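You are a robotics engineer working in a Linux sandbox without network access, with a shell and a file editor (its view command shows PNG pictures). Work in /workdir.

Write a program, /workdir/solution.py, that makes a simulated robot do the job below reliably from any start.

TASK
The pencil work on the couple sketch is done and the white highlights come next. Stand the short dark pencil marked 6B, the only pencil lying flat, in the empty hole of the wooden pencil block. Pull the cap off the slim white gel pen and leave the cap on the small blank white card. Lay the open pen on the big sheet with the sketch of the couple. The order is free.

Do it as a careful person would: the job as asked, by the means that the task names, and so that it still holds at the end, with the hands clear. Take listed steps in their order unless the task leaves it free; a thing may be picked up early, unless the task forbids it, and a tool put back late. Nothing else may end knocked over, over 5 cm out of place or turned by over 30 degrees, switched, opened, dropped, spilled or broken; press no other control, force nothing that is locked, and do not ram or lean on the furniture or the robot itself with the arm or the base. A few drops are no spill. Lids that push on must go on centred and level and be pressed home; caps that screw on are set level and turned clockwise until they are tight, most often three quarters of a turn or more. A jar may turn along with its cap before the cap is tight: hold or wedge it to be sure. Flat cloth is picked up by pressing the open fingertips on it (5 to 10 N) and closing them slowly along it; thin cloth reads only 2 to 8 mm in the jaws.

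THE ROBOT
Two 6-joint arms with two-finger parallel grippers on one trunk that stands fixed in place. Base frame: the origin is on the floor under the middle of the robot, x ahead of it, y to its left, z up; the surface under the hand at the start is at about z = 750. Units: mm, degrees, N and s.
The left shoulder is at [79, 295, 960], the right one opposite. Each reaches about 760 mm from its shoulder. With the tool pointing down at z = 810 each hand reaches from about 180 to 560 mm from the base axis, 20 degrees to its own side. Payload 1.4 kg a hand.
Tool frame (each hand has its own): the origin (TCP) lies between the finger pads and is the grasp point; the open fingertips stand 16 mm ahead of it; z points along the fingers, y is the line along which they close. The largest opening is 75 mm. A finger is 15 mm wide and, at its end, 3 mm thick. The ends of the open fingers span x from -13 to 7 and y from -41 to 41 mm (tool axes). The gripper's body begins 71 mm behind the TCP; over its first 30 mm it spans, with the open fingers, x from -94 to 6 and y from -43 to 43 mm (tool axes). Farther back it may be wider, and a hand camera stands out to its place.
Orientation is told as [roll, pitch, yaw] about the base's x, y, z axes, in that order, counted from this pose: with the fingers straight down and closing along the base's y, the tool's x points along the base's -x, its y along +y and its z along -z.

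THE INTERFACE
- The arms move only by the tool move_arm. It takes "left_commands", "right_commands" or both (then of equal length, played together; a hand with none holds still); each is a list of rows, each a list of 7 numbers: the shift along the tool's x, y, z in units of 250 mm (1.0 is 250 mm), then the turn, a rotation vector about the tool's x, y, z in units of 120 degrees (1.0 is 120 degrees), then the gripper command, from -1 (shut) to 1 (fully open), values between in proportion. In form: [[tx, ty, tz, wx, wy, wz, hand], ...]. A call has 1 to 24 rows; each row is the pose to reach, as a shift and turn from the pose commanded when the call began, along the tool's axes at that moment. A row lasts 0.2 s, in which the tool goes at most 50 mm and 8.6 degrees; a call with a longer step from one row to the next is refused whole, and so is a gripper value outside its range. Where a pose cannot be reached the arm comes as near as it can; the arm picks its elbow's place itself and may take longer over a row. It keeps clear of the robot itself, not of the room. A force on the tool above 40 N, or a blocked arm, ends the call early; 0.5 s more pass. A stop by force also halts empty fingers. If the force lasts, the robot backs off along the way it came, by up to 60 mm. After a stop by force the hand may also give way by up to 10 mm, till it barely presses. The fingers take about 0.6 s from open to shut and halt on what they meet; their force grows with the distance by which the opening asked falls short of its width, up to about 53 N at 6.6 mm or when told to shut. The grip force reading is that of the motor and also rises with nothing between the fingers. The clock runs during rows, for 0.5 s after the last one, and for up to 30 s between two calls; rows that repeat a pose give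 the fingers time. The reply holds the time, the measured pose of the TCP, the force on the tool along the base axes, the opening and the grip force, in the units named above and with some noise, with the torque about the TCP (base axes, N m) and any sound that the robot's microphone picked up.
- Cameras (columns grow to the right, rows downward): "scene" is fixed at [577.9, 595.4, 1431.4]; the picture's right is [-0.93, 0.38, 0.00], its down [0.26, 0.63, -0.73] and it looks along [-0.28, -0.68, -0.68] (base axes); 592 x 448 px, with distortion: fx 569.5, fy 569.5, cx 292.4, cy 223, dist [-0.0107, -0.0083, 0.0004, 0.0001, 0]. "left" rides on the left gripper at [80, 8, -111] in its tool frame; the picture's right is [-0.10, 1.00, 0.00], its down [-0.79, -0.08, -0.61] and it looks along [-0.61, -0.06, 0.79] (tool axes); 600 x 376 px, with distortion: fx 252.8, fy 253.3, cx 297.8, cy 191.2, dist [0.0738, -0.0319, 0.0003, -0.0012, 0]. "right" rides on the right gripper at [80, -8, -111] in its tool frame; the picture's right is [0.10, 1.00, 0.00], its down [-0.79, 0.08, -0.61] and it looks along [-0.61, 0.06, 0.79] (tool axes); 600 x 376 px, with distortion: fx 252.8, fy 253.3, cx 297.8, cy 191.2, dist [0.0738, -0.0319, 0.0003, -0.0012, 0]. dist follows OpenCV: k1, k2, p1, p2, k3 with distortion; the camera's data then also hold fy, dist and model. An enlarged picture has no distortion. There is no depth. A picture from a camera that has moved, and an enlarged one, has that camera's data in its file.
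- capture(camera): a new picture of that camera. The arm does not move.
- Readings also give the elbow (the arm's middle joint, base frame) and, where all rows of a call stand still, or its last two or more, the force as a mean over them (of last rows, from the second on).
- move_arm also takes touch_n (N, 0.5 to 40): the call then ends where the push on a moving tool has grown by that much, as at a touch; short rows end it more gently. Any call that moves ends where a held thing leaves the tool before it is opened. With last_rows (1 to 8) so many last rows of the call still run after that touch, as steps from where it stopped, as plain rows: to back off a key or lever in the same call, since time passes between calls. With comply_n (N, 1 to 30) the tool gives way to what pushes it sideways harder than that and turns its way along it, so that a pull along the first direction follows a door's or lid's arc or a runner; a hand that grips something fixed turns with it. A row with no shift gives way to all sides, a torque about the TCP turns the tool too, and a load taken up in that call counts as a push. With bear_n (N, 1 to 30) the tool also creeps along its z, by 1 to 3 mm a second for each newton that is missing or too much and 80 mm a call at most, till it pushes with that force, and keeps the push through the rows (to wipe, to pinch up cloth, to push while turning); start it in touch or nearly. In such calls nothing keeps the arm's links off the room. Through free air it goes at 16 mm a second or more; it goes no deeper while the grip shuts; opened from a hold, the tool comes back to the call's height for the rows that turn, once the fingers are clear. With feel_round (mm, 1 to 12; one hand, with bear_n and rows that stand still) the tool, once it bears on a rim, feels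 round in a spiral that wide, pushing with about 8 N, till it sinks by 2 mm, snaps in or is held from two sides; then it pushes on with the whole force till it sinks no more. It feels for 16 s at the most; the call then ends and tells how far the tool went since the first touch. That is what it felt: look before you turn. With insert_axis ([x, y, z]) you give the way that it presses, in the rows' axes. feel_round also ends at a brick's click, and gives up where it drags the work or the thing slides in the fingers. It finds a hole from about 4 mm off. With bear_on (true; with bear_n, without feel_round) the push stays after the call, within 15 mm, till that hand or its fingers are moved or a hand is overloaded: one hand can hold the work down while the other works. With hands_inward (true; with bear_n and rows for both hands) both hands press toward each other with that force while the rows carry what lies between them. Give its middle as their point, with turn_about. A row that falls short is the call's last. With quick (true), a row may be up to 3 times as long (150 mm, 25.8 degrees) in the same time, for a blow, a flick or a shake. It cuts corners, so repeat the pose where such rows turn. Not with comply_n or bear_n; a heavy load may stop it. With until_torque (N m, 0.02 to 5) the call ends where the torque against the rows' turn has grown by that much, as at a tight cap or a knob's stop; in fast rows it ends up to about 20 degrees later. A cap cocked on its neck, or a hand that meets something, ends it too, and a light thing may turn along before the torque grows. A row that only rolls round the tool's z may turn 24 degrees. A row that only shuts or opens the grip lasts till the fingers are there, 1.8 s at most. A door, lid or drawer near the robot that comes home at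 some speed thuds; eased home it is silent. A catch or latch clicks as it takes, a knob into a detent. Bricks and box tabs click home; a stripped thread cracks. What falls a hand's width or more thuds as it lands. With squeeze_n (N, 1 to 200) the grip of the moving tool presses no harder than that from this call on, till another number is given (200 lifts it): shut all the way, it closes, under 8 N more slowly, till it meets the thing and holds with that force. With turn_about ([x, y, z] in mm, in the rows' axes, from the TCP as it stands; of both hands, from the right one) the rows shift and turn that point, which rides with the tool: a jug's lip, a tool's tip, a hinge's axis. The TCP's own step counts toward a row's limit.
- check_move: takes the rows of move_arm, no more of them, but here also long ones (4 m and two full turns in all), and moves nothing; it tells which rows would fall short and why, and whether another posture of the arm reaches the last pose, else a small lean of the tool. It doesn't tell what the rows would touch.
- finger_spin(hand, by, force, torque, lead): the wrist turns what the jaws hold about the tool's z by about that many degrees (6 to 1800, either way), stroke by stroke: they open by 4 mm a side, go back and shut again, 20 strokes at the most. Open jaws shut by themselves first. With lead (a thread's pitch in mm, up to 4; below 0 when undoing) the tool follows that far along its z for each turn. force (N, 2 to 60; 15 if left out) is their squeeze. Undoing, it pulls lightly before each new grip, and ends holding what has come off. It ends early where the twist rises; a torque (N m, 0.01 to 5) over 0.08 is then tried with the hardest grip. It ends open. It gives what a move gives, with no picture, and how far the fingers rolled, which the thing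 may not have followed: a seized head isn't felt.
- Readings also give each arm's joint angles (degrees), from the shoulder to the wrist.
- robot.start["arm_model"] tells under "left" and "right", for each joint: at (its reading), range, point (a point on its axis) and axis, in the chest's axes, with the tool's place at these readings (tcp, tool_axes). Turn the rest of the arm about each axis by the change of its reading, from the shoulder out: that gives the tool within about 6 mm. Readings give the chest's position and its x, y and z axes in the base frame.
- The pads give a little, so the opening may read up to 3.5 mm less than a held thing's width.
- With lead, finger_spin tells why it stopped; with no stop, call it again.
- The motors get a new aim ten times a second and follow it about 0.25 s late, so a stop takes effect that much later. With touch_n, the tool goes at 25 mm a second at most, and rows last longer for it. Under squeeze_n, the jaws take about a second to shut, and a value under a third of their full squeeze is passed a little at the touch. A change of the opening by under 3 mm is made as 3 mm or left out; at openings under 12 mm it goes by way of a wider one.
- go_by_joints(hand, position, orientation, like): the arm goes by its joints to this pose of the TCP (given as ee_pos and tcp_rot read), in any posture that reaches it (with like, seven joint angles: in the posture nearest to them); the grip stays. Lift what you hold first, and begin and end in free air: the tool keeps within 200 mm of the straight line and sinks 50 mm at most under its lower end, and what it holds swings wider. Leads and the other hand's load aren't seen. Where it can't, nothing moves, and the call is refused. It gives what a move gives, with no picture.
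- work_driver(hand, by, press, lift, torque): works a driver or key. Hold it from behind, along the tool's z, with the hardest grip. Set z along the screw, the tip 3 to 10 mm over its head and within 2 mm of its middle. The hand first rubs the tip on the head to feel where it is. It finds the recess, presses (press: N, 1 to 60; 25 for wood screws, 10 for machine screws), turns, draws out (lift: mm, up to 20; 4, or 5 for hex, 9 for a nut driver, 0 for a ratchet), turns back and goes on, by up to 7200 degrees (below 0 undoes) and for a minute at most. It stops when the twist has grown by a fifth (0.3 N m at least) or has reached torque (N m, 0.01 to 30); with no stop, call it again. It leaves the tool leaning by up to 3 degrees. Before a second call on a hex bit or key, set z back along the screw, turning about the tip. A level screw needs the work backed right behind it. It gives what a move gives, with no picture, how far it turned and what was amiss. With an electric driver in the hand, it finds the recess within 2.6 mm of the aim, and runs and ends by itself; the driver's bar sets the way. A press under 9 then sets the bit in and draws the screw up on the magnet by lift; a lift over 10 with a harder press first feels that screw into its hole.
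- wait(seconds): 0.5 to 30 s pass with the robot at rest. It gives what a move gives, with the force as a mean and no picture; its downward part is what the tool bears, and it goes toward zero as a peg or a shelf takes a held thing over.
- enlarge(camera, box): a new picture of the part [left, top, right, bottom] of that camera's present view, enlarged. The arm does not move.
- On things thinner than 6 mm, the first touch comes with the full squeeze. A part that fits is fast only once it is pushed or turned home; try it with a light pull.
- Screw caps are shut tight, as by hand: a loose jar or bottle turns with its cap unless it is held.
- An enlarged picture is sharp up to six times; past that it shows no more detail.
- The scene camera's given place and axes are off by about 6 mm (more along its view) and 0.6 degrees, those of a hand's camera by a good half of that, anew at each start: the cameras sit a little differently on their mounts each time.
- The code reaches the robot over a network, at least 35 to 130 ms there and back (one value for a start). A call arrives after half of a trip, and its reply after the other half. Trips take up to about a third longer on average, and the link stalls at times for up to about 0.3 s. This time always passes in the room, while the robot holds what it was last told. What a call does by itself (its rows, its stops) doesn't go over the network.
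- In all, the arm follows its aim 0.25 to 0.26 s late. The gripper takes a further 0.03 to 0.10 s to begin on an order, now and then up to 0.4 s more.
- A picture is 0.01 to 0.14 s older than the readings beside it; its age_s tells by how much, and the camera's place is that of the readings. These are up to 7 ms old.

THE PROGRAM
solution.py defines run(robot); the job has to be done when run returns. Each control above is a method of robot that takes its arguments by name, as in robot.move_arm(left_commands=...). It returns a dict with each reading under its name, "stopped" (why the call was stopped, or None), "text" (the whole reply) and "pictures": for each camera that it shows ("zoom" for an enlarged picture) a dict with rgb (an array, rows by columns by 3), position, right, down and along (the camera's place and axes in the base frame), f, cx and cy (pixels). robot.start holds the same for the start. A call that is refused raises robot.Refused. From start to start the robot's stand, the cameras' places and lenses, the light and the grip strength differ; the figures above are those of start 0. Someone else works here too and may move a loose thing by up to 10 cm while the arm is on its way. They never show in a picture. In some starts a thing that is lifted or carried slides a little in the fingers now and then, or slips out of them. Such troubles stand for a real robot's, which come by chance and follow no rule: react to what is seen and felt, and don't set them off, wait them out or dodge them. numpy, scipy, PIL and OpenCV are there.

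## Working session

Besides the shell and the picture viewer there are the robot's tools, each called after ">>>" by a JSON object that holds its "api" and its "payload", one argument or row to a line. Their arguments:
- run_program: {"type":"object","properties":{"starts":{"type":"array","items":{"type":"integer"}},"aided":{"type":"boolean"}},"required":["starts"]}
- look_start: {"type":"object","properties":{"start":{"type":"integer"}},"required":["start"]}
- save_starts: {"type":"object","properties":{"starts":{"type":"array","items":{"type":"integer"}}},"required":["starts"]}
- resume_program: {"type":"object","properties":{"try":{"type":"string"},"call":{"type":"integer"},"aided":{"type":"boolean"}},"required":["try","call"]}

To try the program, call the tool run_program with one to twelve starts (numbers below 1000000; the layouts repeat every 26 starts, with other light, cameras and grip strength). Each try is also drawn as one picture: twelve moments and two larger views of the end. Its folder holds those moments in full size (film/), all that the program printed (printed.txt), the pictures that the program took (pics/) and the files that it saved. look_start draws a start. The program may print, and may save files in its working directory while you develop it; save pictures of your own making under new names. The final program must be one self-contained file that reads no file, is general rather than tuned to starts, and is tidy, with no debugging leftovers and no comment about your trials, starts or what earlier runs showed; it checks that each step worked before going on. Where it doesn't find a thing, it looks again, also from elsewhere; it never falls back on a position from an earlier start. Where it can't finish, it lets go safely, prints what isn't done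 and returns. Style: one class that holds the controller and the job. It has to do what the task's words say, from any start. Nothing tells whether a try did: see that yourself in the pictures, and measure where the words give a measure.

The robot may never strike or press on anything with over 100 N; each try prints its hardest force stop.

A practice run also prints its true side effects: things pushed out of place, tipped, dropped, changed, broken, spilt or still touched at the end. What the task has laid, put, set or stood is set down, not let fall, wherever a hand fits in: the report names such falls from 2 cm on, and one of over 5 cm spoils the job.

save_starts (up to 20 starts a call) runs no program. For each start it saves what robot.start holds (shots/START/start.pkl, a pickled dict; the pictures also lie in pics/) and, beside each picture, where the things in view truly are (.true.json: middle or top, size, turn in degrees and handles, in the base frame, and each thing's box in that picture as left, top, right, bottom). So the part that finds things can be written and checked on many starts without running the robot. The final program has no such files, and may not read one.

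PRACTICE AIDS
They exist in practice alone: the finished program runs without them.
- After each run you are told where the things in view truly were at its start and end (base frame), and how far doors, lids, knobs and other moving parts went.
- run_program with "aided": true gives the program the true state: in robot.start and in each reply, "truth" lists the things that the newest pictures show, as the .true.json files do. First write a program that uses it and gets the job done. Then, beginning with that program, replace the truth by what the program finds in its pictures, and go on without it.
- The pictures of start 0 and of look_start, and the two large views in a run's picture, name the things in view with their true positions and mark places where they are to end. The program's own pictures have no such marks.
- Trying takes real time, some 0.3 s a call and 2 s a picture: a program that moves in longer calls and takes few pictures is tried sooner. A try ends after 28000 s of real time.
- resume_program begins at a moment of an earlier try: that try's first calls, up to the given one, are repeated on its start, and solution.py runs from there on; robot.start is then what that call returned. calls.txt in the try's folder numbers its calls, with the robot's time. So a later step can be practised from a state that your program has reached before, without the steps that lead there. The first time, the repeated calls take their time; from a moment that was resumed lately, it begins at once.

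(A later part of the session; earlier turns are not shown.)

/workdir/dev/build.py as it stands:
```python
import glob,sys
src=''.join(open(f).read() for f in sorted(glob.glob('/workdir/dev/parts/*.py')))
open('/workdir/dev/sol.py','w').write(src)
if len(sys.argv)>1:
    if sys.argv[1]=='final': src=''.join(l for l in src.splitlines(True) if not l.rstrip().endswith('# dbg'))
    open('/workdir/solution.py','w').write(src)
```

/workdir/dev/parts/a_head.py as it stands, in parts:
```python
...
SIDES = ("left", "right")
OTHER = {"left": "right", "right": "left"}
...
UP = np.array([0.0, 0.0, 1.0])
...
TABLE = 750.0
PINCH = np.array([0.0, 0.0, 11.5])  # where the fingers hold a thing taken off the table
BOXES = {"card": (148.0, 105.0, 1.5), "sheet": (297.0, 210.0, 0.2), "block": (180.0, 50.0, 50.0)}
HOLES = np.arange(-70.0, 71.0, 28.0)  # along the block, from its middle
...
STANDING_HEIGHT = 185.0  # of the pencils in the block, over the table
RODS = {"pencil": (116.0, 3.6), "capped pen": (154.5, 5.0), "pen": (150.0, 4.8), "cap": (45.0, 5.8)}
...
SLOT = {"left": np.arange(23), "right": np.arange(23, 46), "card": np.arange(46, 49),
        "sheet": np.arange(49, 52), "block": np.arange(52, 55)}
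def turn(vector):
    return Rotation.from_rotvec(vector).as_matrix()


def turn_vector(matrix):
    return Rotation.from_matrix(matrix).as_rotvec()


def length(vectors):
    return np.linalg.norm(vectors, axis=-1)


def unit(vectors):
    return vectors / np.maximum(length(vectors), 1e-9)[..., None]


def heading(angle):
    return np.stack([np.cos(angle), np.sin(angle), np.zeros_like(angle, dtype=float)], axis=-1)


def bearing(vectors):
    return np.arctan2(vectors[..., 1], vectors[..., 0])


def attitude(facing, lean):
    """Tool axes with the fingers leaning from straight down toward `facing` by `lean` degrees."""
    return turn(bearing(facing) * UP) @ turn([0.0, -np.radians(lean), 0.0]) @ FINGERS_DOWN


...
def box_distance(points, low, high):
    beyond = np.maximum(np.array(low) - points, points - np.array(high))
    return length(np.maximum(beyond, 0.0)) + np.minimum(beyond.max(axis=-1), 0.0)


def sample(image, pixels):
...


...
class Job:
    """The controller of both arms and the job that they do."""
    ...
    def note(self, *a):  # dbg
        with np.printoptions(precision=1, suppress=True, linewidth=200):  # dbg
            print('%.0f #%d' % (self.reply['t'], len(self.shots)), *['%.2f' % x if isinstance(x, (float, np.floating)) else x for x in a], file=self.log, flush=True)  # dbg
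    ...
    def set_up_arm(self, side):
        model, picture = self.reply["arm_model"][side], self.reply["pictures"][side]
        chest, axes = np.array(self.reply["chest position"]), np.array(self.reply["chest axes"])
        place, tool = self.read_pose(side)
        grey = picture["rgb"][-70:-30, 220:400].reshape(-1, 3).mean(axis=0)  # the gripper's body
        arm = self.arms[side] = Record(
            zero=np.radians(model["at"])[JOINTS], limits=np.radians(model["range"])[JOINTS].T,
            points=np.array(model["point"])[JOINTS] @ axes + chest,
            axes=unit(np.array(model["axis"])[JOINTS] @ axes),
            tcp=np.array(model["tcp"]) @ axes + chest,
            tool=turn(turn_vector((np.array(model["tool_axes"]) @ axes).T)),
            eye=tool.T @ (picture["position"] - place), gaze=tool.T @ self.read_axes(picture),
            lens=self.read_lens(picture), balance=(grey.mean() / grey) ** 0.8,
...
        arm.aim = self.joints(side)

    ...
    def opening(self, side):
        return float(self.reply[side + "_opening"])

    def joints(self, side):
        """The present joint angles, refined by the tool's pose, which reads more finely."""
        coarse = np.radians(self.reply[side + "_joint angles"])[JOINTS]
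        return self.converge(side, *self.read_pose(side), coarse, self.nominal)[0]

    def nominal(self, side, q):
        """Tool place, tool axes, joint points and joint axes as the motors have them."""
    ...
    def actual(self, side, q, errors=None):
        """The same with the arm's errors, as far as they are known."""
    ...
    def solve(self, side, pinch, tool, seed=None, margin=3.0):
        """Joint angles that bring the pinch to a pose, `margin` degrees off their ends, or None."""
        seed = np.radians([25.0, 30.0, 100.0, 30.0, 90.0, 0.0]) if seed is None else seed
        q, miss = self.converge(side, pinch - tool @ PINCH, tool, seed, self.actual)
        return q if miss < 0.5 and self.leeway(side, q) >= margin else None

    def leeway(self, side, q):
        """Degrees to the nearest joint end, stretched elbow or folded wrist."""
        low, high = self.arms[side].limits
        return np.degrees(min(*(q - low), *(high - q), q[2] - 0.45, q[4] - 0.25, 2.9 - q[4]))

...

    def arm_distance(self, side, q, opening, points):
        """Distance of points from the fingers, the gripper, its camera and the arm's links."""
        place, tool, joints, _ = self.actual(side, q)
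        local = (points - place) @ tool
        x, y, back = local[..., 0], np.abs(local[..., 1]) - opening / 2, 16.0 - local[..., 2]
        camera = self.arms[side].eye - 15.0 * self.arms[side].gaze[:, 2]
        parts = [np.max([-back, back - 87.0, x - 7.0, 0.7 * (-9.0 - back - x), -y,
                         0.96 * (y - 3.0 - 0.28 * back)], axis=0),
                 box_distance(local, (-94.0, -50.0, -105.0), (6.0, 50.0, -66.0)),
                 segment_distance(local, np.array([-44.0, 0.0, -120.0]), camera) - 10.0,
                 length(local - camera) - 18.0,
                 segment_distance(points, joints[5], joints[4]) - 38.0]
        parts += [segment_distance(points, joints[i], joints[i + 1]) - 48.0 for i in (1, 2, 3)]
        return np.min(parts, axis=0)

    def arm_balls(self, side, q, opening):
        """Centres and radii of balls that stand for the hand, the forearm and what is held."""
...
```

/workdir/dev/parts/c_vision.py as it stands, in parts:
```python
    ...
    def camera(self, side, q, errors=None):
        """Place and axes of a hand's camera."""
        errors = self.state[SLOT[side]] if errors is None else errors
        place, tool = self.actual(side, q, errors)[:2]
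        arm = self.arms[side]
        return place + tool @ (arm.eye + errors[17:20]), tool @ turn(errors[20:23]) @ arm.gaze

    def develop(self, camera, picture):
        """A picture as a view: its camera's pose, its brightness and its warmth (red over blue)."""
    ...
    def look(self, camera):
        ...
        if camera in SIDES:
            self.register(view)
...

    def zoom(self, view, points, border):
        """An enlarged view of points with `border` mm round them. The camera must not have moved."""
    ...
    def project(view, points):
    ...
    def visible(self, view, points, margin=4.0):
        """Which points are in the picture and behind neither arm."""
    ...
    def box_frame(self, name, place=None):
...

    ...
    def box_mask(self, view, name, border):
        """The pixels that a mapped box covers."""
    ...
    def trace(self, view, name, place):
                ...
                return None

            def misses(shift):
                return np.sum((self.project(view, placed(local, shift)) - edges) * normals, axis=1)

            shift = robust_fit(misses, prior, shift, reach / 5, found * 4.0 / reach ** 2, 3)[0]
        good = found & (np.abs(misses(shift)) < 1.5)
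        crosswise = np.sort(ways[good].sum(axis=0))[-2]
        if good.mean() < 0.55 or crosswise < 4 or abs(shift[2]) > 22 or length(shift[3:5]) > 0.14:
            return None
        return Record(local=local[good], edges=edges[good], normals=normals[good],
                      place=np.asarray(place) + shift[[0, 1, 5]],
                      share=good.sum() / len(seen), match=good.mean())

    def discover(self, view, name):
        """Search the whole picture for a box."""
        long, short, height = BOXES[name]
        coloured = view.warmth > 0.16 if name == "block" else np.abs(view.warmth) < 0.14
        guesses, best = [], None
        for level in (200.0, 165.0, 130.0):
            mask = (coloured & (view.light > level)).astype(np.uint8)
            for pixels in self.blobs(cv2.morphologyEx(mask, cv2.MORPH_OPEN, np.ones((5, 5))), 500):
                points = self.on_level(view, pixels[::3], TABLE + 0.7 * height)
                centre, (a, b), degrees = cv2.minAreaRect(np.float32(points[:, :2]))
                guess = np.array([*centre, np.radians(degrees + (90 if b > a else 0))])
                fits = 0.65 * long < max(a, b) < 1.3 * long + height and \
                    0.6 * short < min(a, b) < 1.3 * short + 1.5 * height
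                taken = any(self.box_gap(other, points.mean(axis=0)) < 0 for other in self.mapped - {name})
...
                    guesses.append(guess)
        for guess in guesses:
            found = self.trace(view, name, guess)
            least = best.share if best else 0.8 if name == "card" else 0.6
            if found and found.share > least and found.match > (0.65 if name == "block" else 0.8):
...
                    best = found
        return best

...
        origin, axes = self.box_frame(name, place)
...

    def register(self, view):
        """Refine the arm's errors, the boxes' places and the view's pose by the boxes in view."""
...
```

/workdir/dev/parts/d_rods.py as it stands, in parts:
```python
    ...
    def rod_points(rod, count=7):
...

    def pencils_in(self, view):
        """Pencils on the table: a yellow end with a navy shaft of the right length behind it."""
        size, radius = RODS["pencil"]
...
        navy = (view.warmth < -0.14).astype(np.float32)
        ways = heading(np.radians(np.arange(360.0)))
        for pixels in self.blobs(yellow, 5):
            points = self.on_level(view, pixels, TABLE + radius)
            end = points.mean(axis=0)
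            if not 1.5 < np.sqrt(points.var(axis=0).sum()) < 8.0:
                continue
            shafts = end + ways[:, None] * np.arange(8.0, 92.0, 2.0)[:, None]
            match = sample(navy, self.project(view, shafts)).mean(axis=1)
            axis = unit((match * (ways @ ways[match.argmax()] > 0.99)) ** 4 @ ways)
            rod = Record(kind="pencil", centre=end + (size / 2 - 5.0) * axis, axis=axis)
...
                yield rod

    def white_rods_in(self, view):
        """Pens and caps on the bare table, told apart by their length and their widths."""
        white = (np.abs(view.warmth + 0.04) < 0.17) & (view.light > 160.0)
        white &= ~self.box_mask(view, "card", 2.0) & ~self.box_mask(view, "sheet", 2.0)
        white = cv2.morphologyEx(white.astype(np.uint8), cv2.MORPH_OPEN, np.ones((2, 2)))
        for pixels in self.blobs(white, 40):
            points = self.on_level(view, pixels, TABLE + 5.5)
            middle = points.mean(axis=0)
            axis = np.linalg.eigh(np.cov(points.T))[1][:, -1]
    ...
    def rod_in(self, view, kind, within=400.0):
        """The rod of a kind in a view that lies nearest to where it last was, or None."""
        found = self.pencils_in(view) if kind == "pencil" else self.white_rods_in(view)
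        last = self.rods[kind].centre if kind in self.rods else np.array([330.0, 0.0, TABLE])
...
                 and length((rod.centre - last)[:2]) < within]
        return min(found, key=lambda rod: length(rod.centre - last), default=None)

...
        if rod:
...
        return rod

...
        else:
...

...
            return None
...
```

```bash
cd /workdir/dev; python3 - <<'E'
p='parts/c_vision.py'; s=open(p).read()
s=s.replace("""                if fits and not taken and all(length(guess[:2] - other[:2]) > 4 for other in guesses):
""","""                near = self.in_reach(points.mean(axis=0), 700.0 if name == "sheet" else 520.0)
                if fits and near and not taken and all(length(guess[:2] - g[:2]) > 4 for g in guesses):
""")
s=s.replace("""            if found and found.share > least and found.match > (0.65 if name == "block" else 0.8):
                best = found
        return best
""","""            if found and found.share > least and found.match > (0.65 if name == "block" else 0.8):
                if name != "card" or self.is_blank(view, name, found.place):
                    best = found
        return best

    def is_blank(self, view, name, place):
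        origin, axes = self.box_frame(name, place)
        shares = np.linspace(-0.3, 0.3, 25)
        points = origin + (np.array(list(product(shares, shares, [1]))) * BOXES[name]) @ axes.T
        light = sample(view.light, self.project(view, points[self.visible(view, points)]))
        return len(light) > 0 and np.percentile(light, 2) > 0.8 * np.median(light)
""")
s=s.replace("abs(shift[2]) > 28 or length(shift[3:5]) > 0.17","abs(shift[2]) > 22 or length(shift[3:5]) > 0.14")
open(p,'w').write(s)
p='parts/d_rods.py'; s=open(p).read()
a=s.index("            around = np.vstack"); b=s.index("    def white_rods_in")
s=s[:a]+'''            beside = np.vstack([self.rod_points(rod) + way * 13.0 * np.cross(UP, axis) for way in (-1, 1)])
            point = self.project(view, end + np.arange(92.0, 112.0)[:, None] * axis)
            beyond = self.project(view, end + np.arange(118.0, 130.0)[:, None] * axis)
            if (match.max() > 0.5 and sample(navy, self.project(view, beside)).mean() < 0.3
                    and sample(view.light, point).max() > 90.0 and sample(navy, beyond).mean() < 0.3
                    and not sample(block, np.vstack([point, self.project(view, self.rod_points(rod))])).any()):
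                yield rod

'''+s[b:]
s=s.replace('''        yellow = (view.warmth > 0.72) & (view.light > 105.0) & ~self.box_mask(view, "block", 1.0)
''','''        block = self.box_mask(view, "block", 1.0)
        yellow = (view.warmth > 0.72) & (view.light > 105.0) & ~block
''')
s=s.replace("""        found = [rod for rod in found if rod.kind == kind and length((rod.centre - last)[:2]) < within]
""","""        found = [rod for rod in found if rod.kind == kind and self.in_reach(rod.centre, 540.0)
                 and length((rod.centre - last)[:2]) < within]
""")
s+='''    def measure(self, side, kind):
        """Look closely at a rod that lies on the table, and remember where it is."""
        view = self.look(side)
        rod = self.rod_in(view, kind) or self.rods[kind]
        self.rods[kind] = rod
        rod = self.rod_in(self.zoom(view, self.rod_points(rod), 25.0), kind, 40.0)
        if rod:
            self.rods[kind] = rod
        self.note('measure', side, kind, rod and rod.centre, rod and np.degrees(bearing(rod.axis)))  # dbg
        return rod

    def still_there(self, view, rod):
        """Whether the visible part of a rod shows where it is expected."""
        points = rod.centre + 0.86 * (self.rod_points(rod, 15) - rod.centre)
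        points = points[self.visible(view, points)]
        pixels = self.project(view, points[:, None] + np.arange(-5.0, 5.1)[:, None] * np.cross(UP, rod.axis))
        light, warmth = sample(view.light, pixels), sample(view.warmth, pixels)
        if rod.kind == "pencil":
            shows = (warmth < -0.14) | (light > 150.0) | (warmth > 0.72)
        else:
            shows = (np.abs(warmth) < 0.22) & (light > 125.0)
        self.note('still there', len(points), shows.any(axis=1).astype(int))  # dbg
        return np.sum(~shows.any(axis=1)) <= 0.15 * len(points)

    def sight_shaft(self, view, pencil, reach):
        """The plane through the camera and the held pencil, and the ray to its yellow end's edge."""
        butt = pencil.centre - RODS["pencil"][0] / 2 * pencil.axis
        across = unit(np.cross(pencil.axis, butt - view.eye))
        navy = np.clip(-(view.warmth + 0.08) / 0.2, 0.0, 1.0)
        along, offsets = np.arange(14.0, 56.0), np.arange(-reach - 6.0, reach + 6.05, 0.1)
        along = along[self.visible(view, butt + along[:, None] * pencil.axis, 1.0)]
        if len(along) < 15:
            return None
        kernel = np.concatenate([np.full(23, -0.5), np.ones(75), np.full(23, -0.5)]) / 75
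        best = (0.0, 0.0, 0.0)
        for slant in np.arange(-0.3, 0.301, 0.005):
            sideways = offsets + slant * (along[:, None] - 30.0)
            points = butt + along[:, None, None] * pencil.axis + sideways[..., None] * across
            score = np.convolve(sample(navy, self.project(view, points)).mean(axis=0), kernel, "valid")
            best = max(best, (score.max(), offsets[60 + score.argmax()], slant))
        score, offset, slant = best
        along = np.arange(-22.0, 42.0, 0.2)
        line = butt + along[:, None] * pencil.axis + (offset + slant * (along[:, None] - 30.0)) * across
        pixels = self.project(view, line[:, None] + np.arange(-2.0, 2.1)[:, None] * across)
        warmth = np.clip(sample(view.warmth, pixels).mean(axis=1), -0.3, 1.0)
        step = np.convolve(warmth, np.repeat([-1.0, 1.0], 12) / 12, "valid")
        self.note('  shaft', view.camera, 'score', score, 'off', offset, 'slant', slant, 'step', step.max(), 'at', along[12 + step.argmax()])  # dbg
        if score < 0.4 or step.max() < 0.5:
            return None
        ray = unit(line[12 + step.argmax()] - view.eye)
        return Record(eye=view.eye, ray=ray, normal=unit(np.cross(ray, line[-1] - line[0])))

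'''
open(p,'w').write(s)
p='parts/a_head.py'; s=open(p).read()
s=s.replace("""    def arm_distance(""","""    def in_reach(self, point, radius):
        return any(length((point - arm.points[0])[:2]) < radius for arm in self.arms.values())

    def arm_distance(""")
s=s.replace("""    return map_coordinates(image, [pixels[..., 1], pixels[..., 0]], order=1, mode="nearest")""",
"""    return map_coordinates(image, [pixels[..., 1], pixels[..., 0]], float, order=1, mode="nearest")""")
s=s.replace("grip=self.opening(side))","grip=self.opening(side), adrift=False)")
open(p,'w').write(s)
E
cat > parts/b_motion.py <<'E'
    # ---------------------------------------------------------------- motion

    def drive(self, paths, pace=35.0, rest=0):
        """Move one or both arms through joint waypoints, `pace` mm a row. False if cut short."""
        corners = {side: np.array([self.arms[side].aim, *path]) for side, path in paths.items()}
        progress = {}
        for side, qs in corners.items():
            shares = np.linspace(0.0, len(qs) - 1.0, 10 * len(qs))
            corners[side] = qs = np.array([np.interp(shares, range(len(qs)), q) for q in qs.T]).T
            places, tools = self.nominal(side, qs)[:2]
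            turns = length(turn_vector(tools[1:] @ tools[:-1].transpose(0, 2, 1)))
            steps = np.maximum(length(np.diff(places, axis=0)) / pace, turns / 0.125)
            progress[side] = np.concatenate([[0.0], np.cumsum(steps + 1e-9)])
        count = int(np.ceil(max(done[-1] for done in progress.values())))
        marks = np.minimum(np.arange(1, count + rest + 1) / count, 1.0)
        for first in range(0, len(marks), 20):
            commands = {}
            for side, qs in corners.items():
                arm, done = self.arms[side], progress[side] / progress[side][-1]
                rows = np.array([np.interp(marks[first:first + 20], done, q) for q in qs.T]).T
                place, tool = self.nominal(side, arm.aim)[:2]
                places, tools = self.nominal(side, rows)[:2]
                commands[side + "_commands"] = np.column_stack([
                    (places - place) @ tool / 250.0, np.degrees(turn_vector(tool.T @ tools)) / 120.0,
                    np.full(len(rows), np.clip(arm.grip / 37.5 - 1.0, -1.0, 1.0))]).tolist()
                arm.aim = rows[-1]
            self.reply = self.robot.move_arm(**commands)
            if self.reply["stopped"] or "out of reach" in self.reply["text"]:
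                self.note('CUT', self.reply['stopped'], [l for l in self.reply['text'].split('\n') if not l.startswith(('left_', 'right_', 't:', 'chest', 'left joints allow', 'right joints allow'))])  # dbg
                for side in paths:
                    self.arms[side].aim, self.arms[side].adrift = self.joints(side), True
                return False
        return True

    def anchor(self, side):
        """After a move was cut short, give the arm a known aim again. It must be in free air."""
        arm = self.arms[side]
        if arm.adrift:
            arm.aim, arm.adrift = self.joints(side), False
            try:
                self.reply = self.robot.go_by_joints(
                    hand=side, position=self.reply[side + "_ee_pos"],
                    orientation=self.reply[side + "_tcp_rot"], like=self.reply[side + "_joint angles"])
                self.note('anchored', side, np.degrees(self.joints(side) - arm.aim))  # dbg
            except self.robot.Refused:
                self.note('anchor refused')  # dbg
                arm.adrift = True

    def grip(self, sides, opening, rest=4):
        for side in sides:
            self.arms[side].grip = opening
        self.drive({side: [self.arms[side].aim] for side in sides}, rest=rest)

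    def aimed_pose(self, side, q=None):
        place, tool = self.actual(side, self.arms[side].aim if q is None else q)[:2]
        return place + tool @ PINCH, tool

    def line(self, side, q, pinch, tool):
        """Joint waypoints of a straight move from a posture to a pose, or None."""
        start, axes = self.aimed_pose(side, q)
        swing = turn_vector(tool @ axes.T)
        count = int(max(length(pinch - start) / 20.0, length(swing) / 0.15)) + 1
        path = []
        for share in np.arange(1, count + 1) / count:
            q = self.solve(side, start + share * (pinch - start), turn(share * swing) @ axes, q, 0.5)
            if q is None:
                return None
            path.append(q)
        return path

    def glide(self, poses, pace=15.0, rest=0):
        """Move one or both hands straight to poses. False if that can't be done or is cut short."""
        paths = {side: self.line(side, self.arms[side].aim, *pose) for side, pose in poses.items()}
        return all(paths.values()) and self.drive(paths, pace, rest)

    def shift(self, sides, offset, pace=15.0):
        poses = {side: self.aimed_pose(side) for side in sides}
        return self.glide({side: (place + offset, tool) for side, (place, tool) in poses.items()}, pace)

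    def clearance(self, side, q, other_q=None, opening=None):
        """Room round an arm in a posture: over the table, and to all that stands up from it."""
        centres, radii = self.arm_balls(side, q, self.opening(side) if opening is None else opening)
        other = OTHER[side]
        other_q = self.arms[other].aim if other_q is None else other_q
        outside = -box_distance(centres[:, :2], (-500.0, -470.0), (640.0, 560.0))  # unknown things
        gaps = [self.arm_distance(other, other_q, self.opening(other), centres),
                box_distance(centres, (-200.0, -420.0, 820.0), (140.0, 420.0, 900.0)),  # own mount
                np.maximum(outside, centres[:, 2] - TABLE - 130.0)]
        if "block" in self.mapped:
            origin, axes = self.box_frame("block")
            local, half = (centres - origin) @ axes, np.array(BOXES["block"]) * (0.5, 0.5, 1.0)
            row = np.array([HOLES[-1] + 10.0, 10.0, STANDING_HEIGHT])
            gaps += [box_distance(local, -half, half), box_distance(local, -row, row)]
        return np.array([np.min(centres[:, 2] - radii) - TABLE, np.min(np.array(gaps) - radii)])

    def routes(self, side, goal):
        """Ways to a posture, the most direct first."""
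        start = self.arms[side].aim
        straight = self.line(side, start, *self.aimed_pose(side, goal))
        if straight and np.allclose(straight[-1], goal, atol=0.02):
            yield straight
        yield [goal]
        ends = [([], [])]
        for level in TABLE + np.array([60.0, 110.0, 170.0, 240.0, 290.0]):
            up, down = (self.line(side, q, place + max(level - place[2], 0.0) * UP, tool) or []
                        for q in (start, goal) for place, tool in [self.aimed_pose(side, q)])
            ends.append((up, down[::-1]))
            yield up + down[::-1] + [goal]
        for _ in range(300):
            up, down = (ends[self.random.integers(len(ends))][i] for i in (0, 1))
            vias = [q + self.random.normal((-0.2, -0.4, 0.1, 0.0, 0.0, 0.0), 0.3)
                    for q in ([(start + goal) / 2], [start, goal])[self.random.integers(2)]]
            if all(self.leeway(side, q) > 3.0 for q in vias):
                yield up + vias + down + [goal]

    def travel(self, side, goal, pace=35.0):
        """Go to a posture by a way that keeps clear of everything known."""
        self.anchor(side)
        start = self.arms[side].aim
        needed = np.min([(30.0, 30.0), self.clearance(side, start), self.clearance(side, goal)], axis=0) - 3.0
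        for n, route in enumerate(self.routes(side, goal)):
            qs = [start, *route]
            steps = (q for a, b in zip(qs, qs[1:])
                     for q in np.linspace(a, b, 2 + int(np.abs(b - a).max() / 0.05))[1:])
            if all(np.all(self.clearance(side, q) > needed) for q in steps):
                self.note('travel', side, 'route', n, 'to', self.aimed_pose(side, goal)[0], np.degrees(goal), 'needed', needed)  # dbg
                return self.drive({side: route}, pace)
        self.note('NO ROUTE', side, np.degrees(goal), needed)  # dbg
        return False

    def park(self, side):
        return self.travel(side, np.radians([-15.0, -8.0, 102.0, 70.0, 90.0, 0.0]))

    def settle(self, poses, tolerance=1.5, tries=3):
        """Work off the joints' friction till the hands stand over their places."""
        for _ in range(tries):
            misses = {side: (pose[0] - self.pose(side)[0]) * (1, 1, 0) for side, pose in poses.items()}
            aims = {side: self.aimed_pose(side) for side in poses if length(misses[side]) > tolerance}
            if not aims or not self.glide({side: (place + 0.8 * misses[side], tool)
                                           for side, (place, tool) in aims.items()}):
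                return

    @staticmethod
    def touch_height(tool):
        """Height of the pinch when the fingertips rest on the table."""
        return TABLE - np.min((np.array([[7.0, 0.0, 16.0], [-9.0, 0.0, 16.0]]) - PINCH) @ tool[2])

    def touch_down(self, poses):
        """Lower the hands onto their poses till the table stops them; the soft joints press lightly."""
        going = dict(poses)
        for depth in (-5.0, 0.0, 4.0, 8.0, 12.0, 16.0, 20.0):
            before, aims = {side: self.pose(side)[0] for side in going}, {}
            for side, (place, tool) in going.items():
                aim = self.aimed_pose(side)[0] + (0.7 * (place - before[side]) if depth <= 4.0 else 0.0)
                aims[side] = (np.array([aim[0], aim[1], place[2] - depth]), tool)
            if not self.glide(aims, 6.0):
                return False
            for side in list(going):
                height = self.pose(side)[0][2]
                self.note('  down', side, depth, self.pose(side)[0] - going[side][0], np.degrees(turn_vector(self.pose(side)[1] @ going[side][1].T)), self.reply[side + '_ft_force'])  # dbg
                if before[side][2] - height < 1.2 and height - aims[side][0][2] > 7.0:
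                    del going[side]
            if not going:
                break
        return True

    def vantage(self, side, points, suits, other_q=None, opening=0.0):
        """A clear posture from which a hand's camera sees all points, or None.

        `suits` scores the offsets of camera places from the points' middle; below zero is unfit.
        """
        qs = np.radians(self.random.uniform((-45, -40, 35, -30, 40, -105), (85, 75, 165, 84, 140, 105), (60000, 6)))
        eyes, gazes = self.camera(side, qs)
        local = np.einsum("npi,nij->npj", points - eyes[:, None], gazes)
        flat = local[..., :2] / np.maximum(local[..., 2:], 1e-3)
        framed = np.all((np.abs(flat[..., 0]) < 0.9) & (flat[..., 1] > -0.6) & (flat[..., 1] < 0.1), axis=1)
        score = np.where(framed, suits(eyes - points.mean(axis=0)), -1.0)
        order = np.argsort(0.15 * length(qs - self.arms[side].aim) + 0.5 * np.abs(flat[:, 0, 0]) - score)
        other = OTHER[side]
        other_q = self.arms[other].aim if other_q is None else other_q
        for i in order[score[order] > 0][:400]:
            view = Record(camera=side, lens=self.arms[side].lens, eye=eyes[i], axes=gazes[i],
                          q={side: qs[i], other: other_q}, openings={side: opening, other: self.opening(other)})
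            if self.clearance(side, qs[i], other_q, opening).min() > 45.0 and self.visible(view, points, 6.0).all():
                self.note('vantage', side, eyes[i] - points.mean(axis=0), score[i])  # dbg
                return qs[i]
        return None

E
cat > parts/e_job.py <<'E'
    # ---------------------------------------------------------------- finding things

    def take_in(self, view):
        """Remember the pencil and the capped pen if a view shows them."""
        for kind in ("pencil", "capped pen"):
            rod = self.rod_in(view, kind)
            if rod:
                self.rods[kind] = rod

    def survey(self):
        """Map the table from several postures of both arms."""
        for side in SIDES:
            view = self.develop(side, self.robot.start["pictures"][side])
            self.register(view)
            self.take_in(view)
        poses = {side: self.aimed_pose(side) for side in SIDES}
        for side, (place, tool) in poses.items():
            self.glide({side: (place + max(TABLE + 240.0 - place[2], 0.0) * UP, tool)}, 30.0)
            self.arms[side].grip = 0.0
        for x, y, z, yaw, lean in ((330, 300, 260, 0, 0), (420, 230, 260, 20, 15), (330, 150, 250, 50, 15),
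                                   (330, 160, 250, -25, 5)):
            for side, way in zip(SIDES, (1, -1)):
                q = self.solve(side, np.array([x, way * y, TABLE + z]), attitude(heading(np.radians(-way * yaw)), lean))
                if q is not None and self.travel(side, q):
                    self.take_in(self.look(side))
        self.note('map', {n: self.state[SLOT[n]] * (1, 1, 57.3) for n in self.mapped}, {k: r.centre for k, r in self.rods.items()})  # dbg

    # ---------------------------------------------------------------- picking and laying

    def grasp_pose(self, rod, grasp):
        tool = attitude(grasp.way * rod.axis, grasp.lean)
        place = rod.centre + grasp.along * rod.axis
        return np.array([place[0], place[1], self.touch_height(tool)]), tool

    def hover(self, side, pose, height):
        return self.solve(side, pose[0] + height * UP, pose[1])

    def approach(self, kind, grasps):
        """Bring the open hands down round a rod, looking on the way. False if it isn't there."""
        poses, seen = {}, {}
        for grasp in grasps:
            side, planned = grasp.side, self.rods[kind]
            self.arms[side].grip = 36.0
            q = self.hover(side, self.grasp_pose(planned, grasp), 75.0)
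            if q is None or not self.travel(side, q):
                return False
            rod = seen[side] = self.measure(side, kind)
            if not rod or length(self.rod_points(rod) - self.rod_points(planned)).max() > 18.0:
                return False
            poses[side] = self.grasp_pose(rod, grasp)
        if not self.glide({side: (place + 18.0 * UP, tool) for side, (place, tool) in poses.items()}):
            return False
        self.settle(poses)
        return all(self.still_there(self.look(side), seen[side]) for side in poses) and self.touch_down(poses)

    def hold(self, side, rod):
        """Note how a rod lies in a hand."""
        place, tool = self.pose(side)
        self.held[side] = Record(kind=rod.kind, centre=(rod.centre - place) @ tool, axis=rod.axis @ tool)

    def carried(self, side):
        place, tool = self.pose(side)
        rod = self.held[side]
        return Record(kind=rod.kind, centre=place + tool @ rod.centre, axis=tool @ rod.axis)

    def pick(self, kind, grasps):
        sides = [grasp.side for grasp in grasps]
        if not self.approach(kind, grasps):
            return False
        self.grip(sides, 0.0)
        self.note('gripped', [(self.opening(s), self.reply[s + '_finger_force']) for s in sides])  # dbg
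        for side in sides:
            self.hold(side, self.rods[kind])
            self.held[side].centre[1] = 0.0
            self.held[side].axis = unit(self.held[side].axis * (1, 0, 1))
        return True

    def truth(self, *names):  # dbg
        for t in self.robot.capture(camera='scene').get('truth', []):  # dbg
            if t['name'] in names and (t['name'] != 'drawing pencil' or t['size'][0] < 130):  # dbg
                self.note('TRUTH', t['name'], t.get('centre'), t.get('yaw'), t.get('tilt'))  # dbg
  # dbg
    def run(self):
        self.survey()
        self.park('right')
        g = Record(side='left', along=5.0, way=1, lean=-25.0)
        rod = self.rods['pencil']
        q = self.vantage('right', self.rod_points(rod), lambda o: 1 - np.abs(o[:, 0]) / 150 - np.abs(o[:, 2] - 80) / 300, self.hover('left', self.grasp_pose(rod, g), 75.0))
        self.note(self.pick('pencil', [g]), self.held['left'])
        v = self.look('scene'); self.zoom(v, self.rod_points(rod), 10)
        self.shift(['left'], 40 * UP)
        self.truth('drawing pencil'); self.note(self.carried('left'))
        v = self.look('left'); self.sight_shaft(self.zoom(v, self.rod_points(self.carried('left'))[:4], 12), self.carried('left'), 10)
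        origin, axes = self.box_frame('block')
        if axes[0, 0] < 0: axes = -axes
        hole = origin + 14 * axes[:, 0] + 50 * UP
        h = self.held['left']
        facing = heading(np.radians(-78.))
        def pose_for(butt):
            a = unit(np.array([0, 0, 1.]) - h.axis * h.axis[2])
            tool = np.array([facing, np.cross(UP, facing), UP]).T @ np.array([a, np.cross(h.axis, a), h.axis])
            return butt - tool @ (h.centre - 58 * h.axis), tool
        qh = self.solve('left', *pose_for(hole + 10 * UP))
        def suits(o):
            d = length(o); flat = unit(o * (1, 1, 0))
            return np.min([(np.abs(flat @ axes[:, 1]) - 0.45) * 5, (np.abs(np.cross(flat, facing)[:, 2]) - 0.55) * 3, (0.85 - o[:, 2] / d) * 3, (o[:, 2] / d - 0.3) * 5, (420 - d) / 150], axis=0)
        q = self.vantage('right', hole + np.array([[0, 0, 0], [0, 0, 25], [0, 0, 50]]), suits, qh)
        self.travel('right', q)
        self.travel('left', self.solve('left', *pose_for(hole + 25 * UP - 70 * facing)), 25)
        for target in (None, hole + 15 * UP, hole + 6 * UP):
            if target is not None:
                self.glide({'left': pose_for(target)}); self.settle({'left': pose_for(target)})
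            self.truth('drawing pencil'); self.note(self.carried('left'), self.opening('left'))
            for side in SIDES:
                v = self.look(side); c = self.carried('left')
                self.sight_shaft(self.zoom(v, np.vstack([self.rod_points(c)[:4], hole]), 12), c, 10)
        self.shift(['left'], -80 * facing + 20 * UP)
        pose = self.grasp_pose(rod, g)
        self.travel('left', self.hover('left', pose, 30)); self.touch_down({'left': pose}); self.grip(['left'], 30); self.held['left'] = None
        self.shift(['left'], 60 * UP); self.truth('drawing pencil')
        gs = [Record(side='left', along=-42.0, way=1, lean=32.0), Record(side='right', along=64.0, way=-1, lean=32.0)]
        rod = self.rods['capped pen']
        self.note(self.pick('capped pen', gs))
        v = self.look('scene'); self.zoom(v, self.rod_points(rod), 30)
        self.shift(SIDES, 28 * UP, 6)
        self.truth('gel pen', 'pen cap')
        for k in range(9):
            ok = self.glide({g.side: (self.aimed_pose(g.side)[0] - g.way * 5 * rod.axis, self.aimed_pose(g.side)[1]) for g in gs}, 3)
            self.note('pull', k, ok, *[(self.pose(s)[0], self.pose(s)[0] - self.aimed_pose(s)[0], self.reply[s + '_ft_force'], self.opening(s)) for s in SIDES])
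        self.truth('gel pen', 'pen cap')
        v = self.look('scene'); self.zoom(v, self.rod_points(rod), 50)
        for s in SIDES: self.look(s)


def run(robot):
    job = Job(robot)
    try:  # dbg
        job.run()  # dbg
    finally:  # dbg
        pickle.dump((job.shots, {k: v for k, v in robot.start.items()}), open('shots.pkl', 'wb'))  # dbg
E
python3 build.py dev; python3 t_rod.py | grep -o '!!pencil[^ ]* *[^ ]*\|moved' | head -20
```

```text
!!pencil[ 575.
!!pencil[ 619.
!!pencil[ 582.
!!pencil[ 717.
!!pencil[ 545.
!!pencil[ 575.
!!pencil[ 802.
!!pencil[ 617.
!!pencil[ 629.
!!pencil[ 932.
```

>>> {"api": "run_program", "payload": {
  "starts": [4],
  "aided": true
}}

```text
start 4: the program ran to its end; ended at 74 s after 87 calls; force stops 0; side effects: none; picture: runs/006_start4/film.png
truly, at the start (base frame, mm): drawing pencil middle [280.0, 0.0, 753.0], turned 0.0 degrees; hole 4 of the pencil block top [374.0, -150.0, 758.0], turned 0.0 degrees; gel pen middle [300.0, 150.0, 755.0], turned -90.0 degrees; sketch sheet middle [575.0, 58.0, 750.0], its own corners [[426.0, 163.0, 750.0], [427.0, -47.0, 750.0], [724.0, -47.0, 750.0], [723.0, 163.0, 750.0]], 100% lying open; drawing pencil middle [290.0, -150.0, 845.0], turned 11.0 degrees; drawing pencil middle [346.0, -150.0, 839.0], turned -12.0 degrees; drawing pencil middle [318.0, -150.0, 836.0], turned -7.0 degrees; drawing pencil middle [402.0, -150.0, 845.0], turned -1.0 degrees; drawing pencil middle [430.0, -150.0, 836.0], turned -1.0 degrees; pencil block middle [360.0, -150.0, 775.0], turned 0.0 degrees; pen cap middle [300.0, 93.0, 757.0], turned -90.0 degrees; small mount board middle [340.0, 330.0, 751.0], turned -90.0 degrees; block eraser middle [500.0, -225.0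, 756.0], turned 10.0 degrees; blending brush middle [595.0, 215.0, 754.0], turned -179.0 degrees; blending stump middle [611.0, 204.0, 755.0], turned 180.0 degrees; battery eraser middle [534.0, -294.0, 759.0], turned -6.0 degrees
truly, at the end (base frame, mm): drawing pencil middle [280.0, -1.0, 753.0], turned -1.0 degrees; hole 4 of the pencil block top [374.0, -150.0, 758.0], turned 0.0 degrees; gel pen middle [300.0, 150.0, 755.0], turned -90.0 degrees; sketch sheet middle [575.0, 58.0, 750.0], its own corners [[426.0, 163.0, 750.0], [427.0, -47.0, 750.0], [724.0, -47.0, 750.0], [723.0, 163.0, 750.0]], 100% lying open; small mount board middle [340.0, 330.0, 751.0], turned -90.0 degrees; drawing pencil middle [346.0, -150.0, 839.0], turned -1.0 degrees; drawing pencil middle [318.0, -150.0, 836.0], turned 3.0 degrees; drawing pencil middle [290.0, -150.0, 845.0], turned 14.0 degrees; drawing pencil middle [402.0, -150.0, 845.0], turned 5.0 degrees; pen cap middle [300.0, 93.0, 757.0], turned -90.0 degrees; drawing pencil middle [430.0, -150.0, 836.0], turned 2.0 degrees; pencil block middle [360.0, -150.0, 775.0], turned 0.0 degrees; block eraser middle [500.0, -225.0, 756.0], turned 10.0 degrees; battery eraser middle [534.0, -294.0, 759.0], turned -6.0 degrees; eraser button middle [554.0, -296.0, 769.0], slid to -0.0 (shut 0.0, open 2.0); sandpaper lead pointer middle [540.0, -375.0, 754.0], turned 3.0 degrees
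truly, parts that move: eraser button slides from 0 (shut) to 2 (open) mm: -0 at the start, -0 to -0 on the way, -0 at the end; eraser nib turns from 0 (shut) to 360 (open) degrees: -0 at the start, -0 to -0 on the way, -0 at the end
 -0.8 -0.2] [-3.0, 2.4, 2.8]
59 #28 TRUTH drawing pencil [280.0, -1.0, 753.0] -1.00 0
59 #28 travel left route 0 to [286.9 199.3 832.5] [ 10.3  -1.9 138.4  33.6  55.2 -73.3] needed [27. 27.]
62 #29 reg left {'sheet': 0.53, 'block': 0.37} cost 2.41 d [-0.2 -0.3  0.7]
62 #29   white capped pen [290.3 151.  755.5] -88.65 size 153.20 [ 9.6 11.  12.3  9.2  8.4  8.   8.   7.9  8.   7.9  7.8  8.5]
62 #30 measure left capped pen None None
62 #30 False
64 #32 TRUTH gel pen [300.0, 150.0, 755.0] -90.00 89
64 #32 TRUTH pen cap [300.0, 93.0, 757.0] -90.00 89
66 #32 pull 0 True (array([284.2, 205. , 857.4]), array([-2.4,  1. , -3.8]), [-0.8, -1.1, -2.1], 36.0) (array([ 342.5, -228.8,  938.2]), array([-1.1,  1.1, -3.6]), [-2.0, 2.6, -2.5], 0.0)
67 #32 pull 1 True (array([283.7, 208.9, 857.5]), array([-2.8, -0.2, -3.7]), [-0.4, -1.2, -2.5], 36.0) (array([ 342.4, -234.3,  939.5]), array([-1.3,  0.6, -2.3]), [-0.9, 3.3, -2.0], 0.0)
68 #32 pull 2 True (array([284.2, 214.9, 857.4]), array([-2.2,  0.8, -3.7]), [-0.8, -1.3, -1.0], 36.0) (array([ 342.3, -238.6,  939.7]), array([-1.5,  1.3, -2.1]), [-2.7, 3.3, -1.9], 0.0)
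68 #32 pull 3 True (array([284. , 219.5, 857.4]), array([-2.3,  0.4, -3.7]), [-1.2, -1.1, -1.8], 36.0) (array([ 342.8, -244.3,  940. ]), array([-1.1,  0.6, -1.8]), [-2.0, 2.6, -1.1], 0.0)
70 #32 pull 4 True (array([283.6, 225.1, 858.4]), array([-2.6,  1. , -2.7]), [-0.4, -0.1, -0.4], 36.0) (array([ 342.7, -248.4,  939.1]), array([-1.3,  1.6, -2.6]), [-3.0, 2.2, -1.9], 0.0)
70 #32 pull 5 True (array([283.8, 230.2, 858.6]), array([-2.2,  1.1, -2.6]), [-1.5, -1.1, -2.2], 36.0) (array([ 343.1, -254.2,  939.7]), array([-1. ,  0.8, -2.1]), [-3.7, 4.2, -2.1], 0.0)
72 #32 pull 6 True (array([284.8, 234.4, 860.4]), array([-1.1,  0.3, -0.8]), [2.3, 1.0, 0.0], 36.0) (array([ 343. , -258. ,  939.4]), array([-1.3,  1.9, -2.4]), [-1.9, 2.1, -1.3], 0.0)
72 #32 pull 7 True (array([284.8, 238.3, 860. ]), array([-1. , -0.7, -1.2]), [-1.0, -1.1, -1.1], 36.0) (array([ 342.5, -263.7,  940.4]), array([-1.8,  1.2, -1.4]), [-2.9, 2.9, -1.2], 0.0)
73 #32 pull 8 True (array([284.3, 243.7, 860.3]), array([-1.4, -0.4, -0.9]), [-3.3, -0.9, -1.3], 36.0) (array([ 343.2, -268.9,  938.9]), array([-1.3,  1. , -2.9]), [-3.5, 4.1, -0.9], 0.0)
73 #32 TRUTH gel pen [300.0, 150.0, 755.0] -90.00 89
73 #32 TRUTH pen cap [300.0, 93.0, 757.0] -90.00 89
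73 #35 reg left {'sheet': 0.62, 'block': 0.37} cost 1.96 d [ 0.  -0.2  0.1]
73 #36 reg right {'sheet': 0.55, 'block': 0.28} cost 2.99 d [-0.5  0.6  0.3]
```

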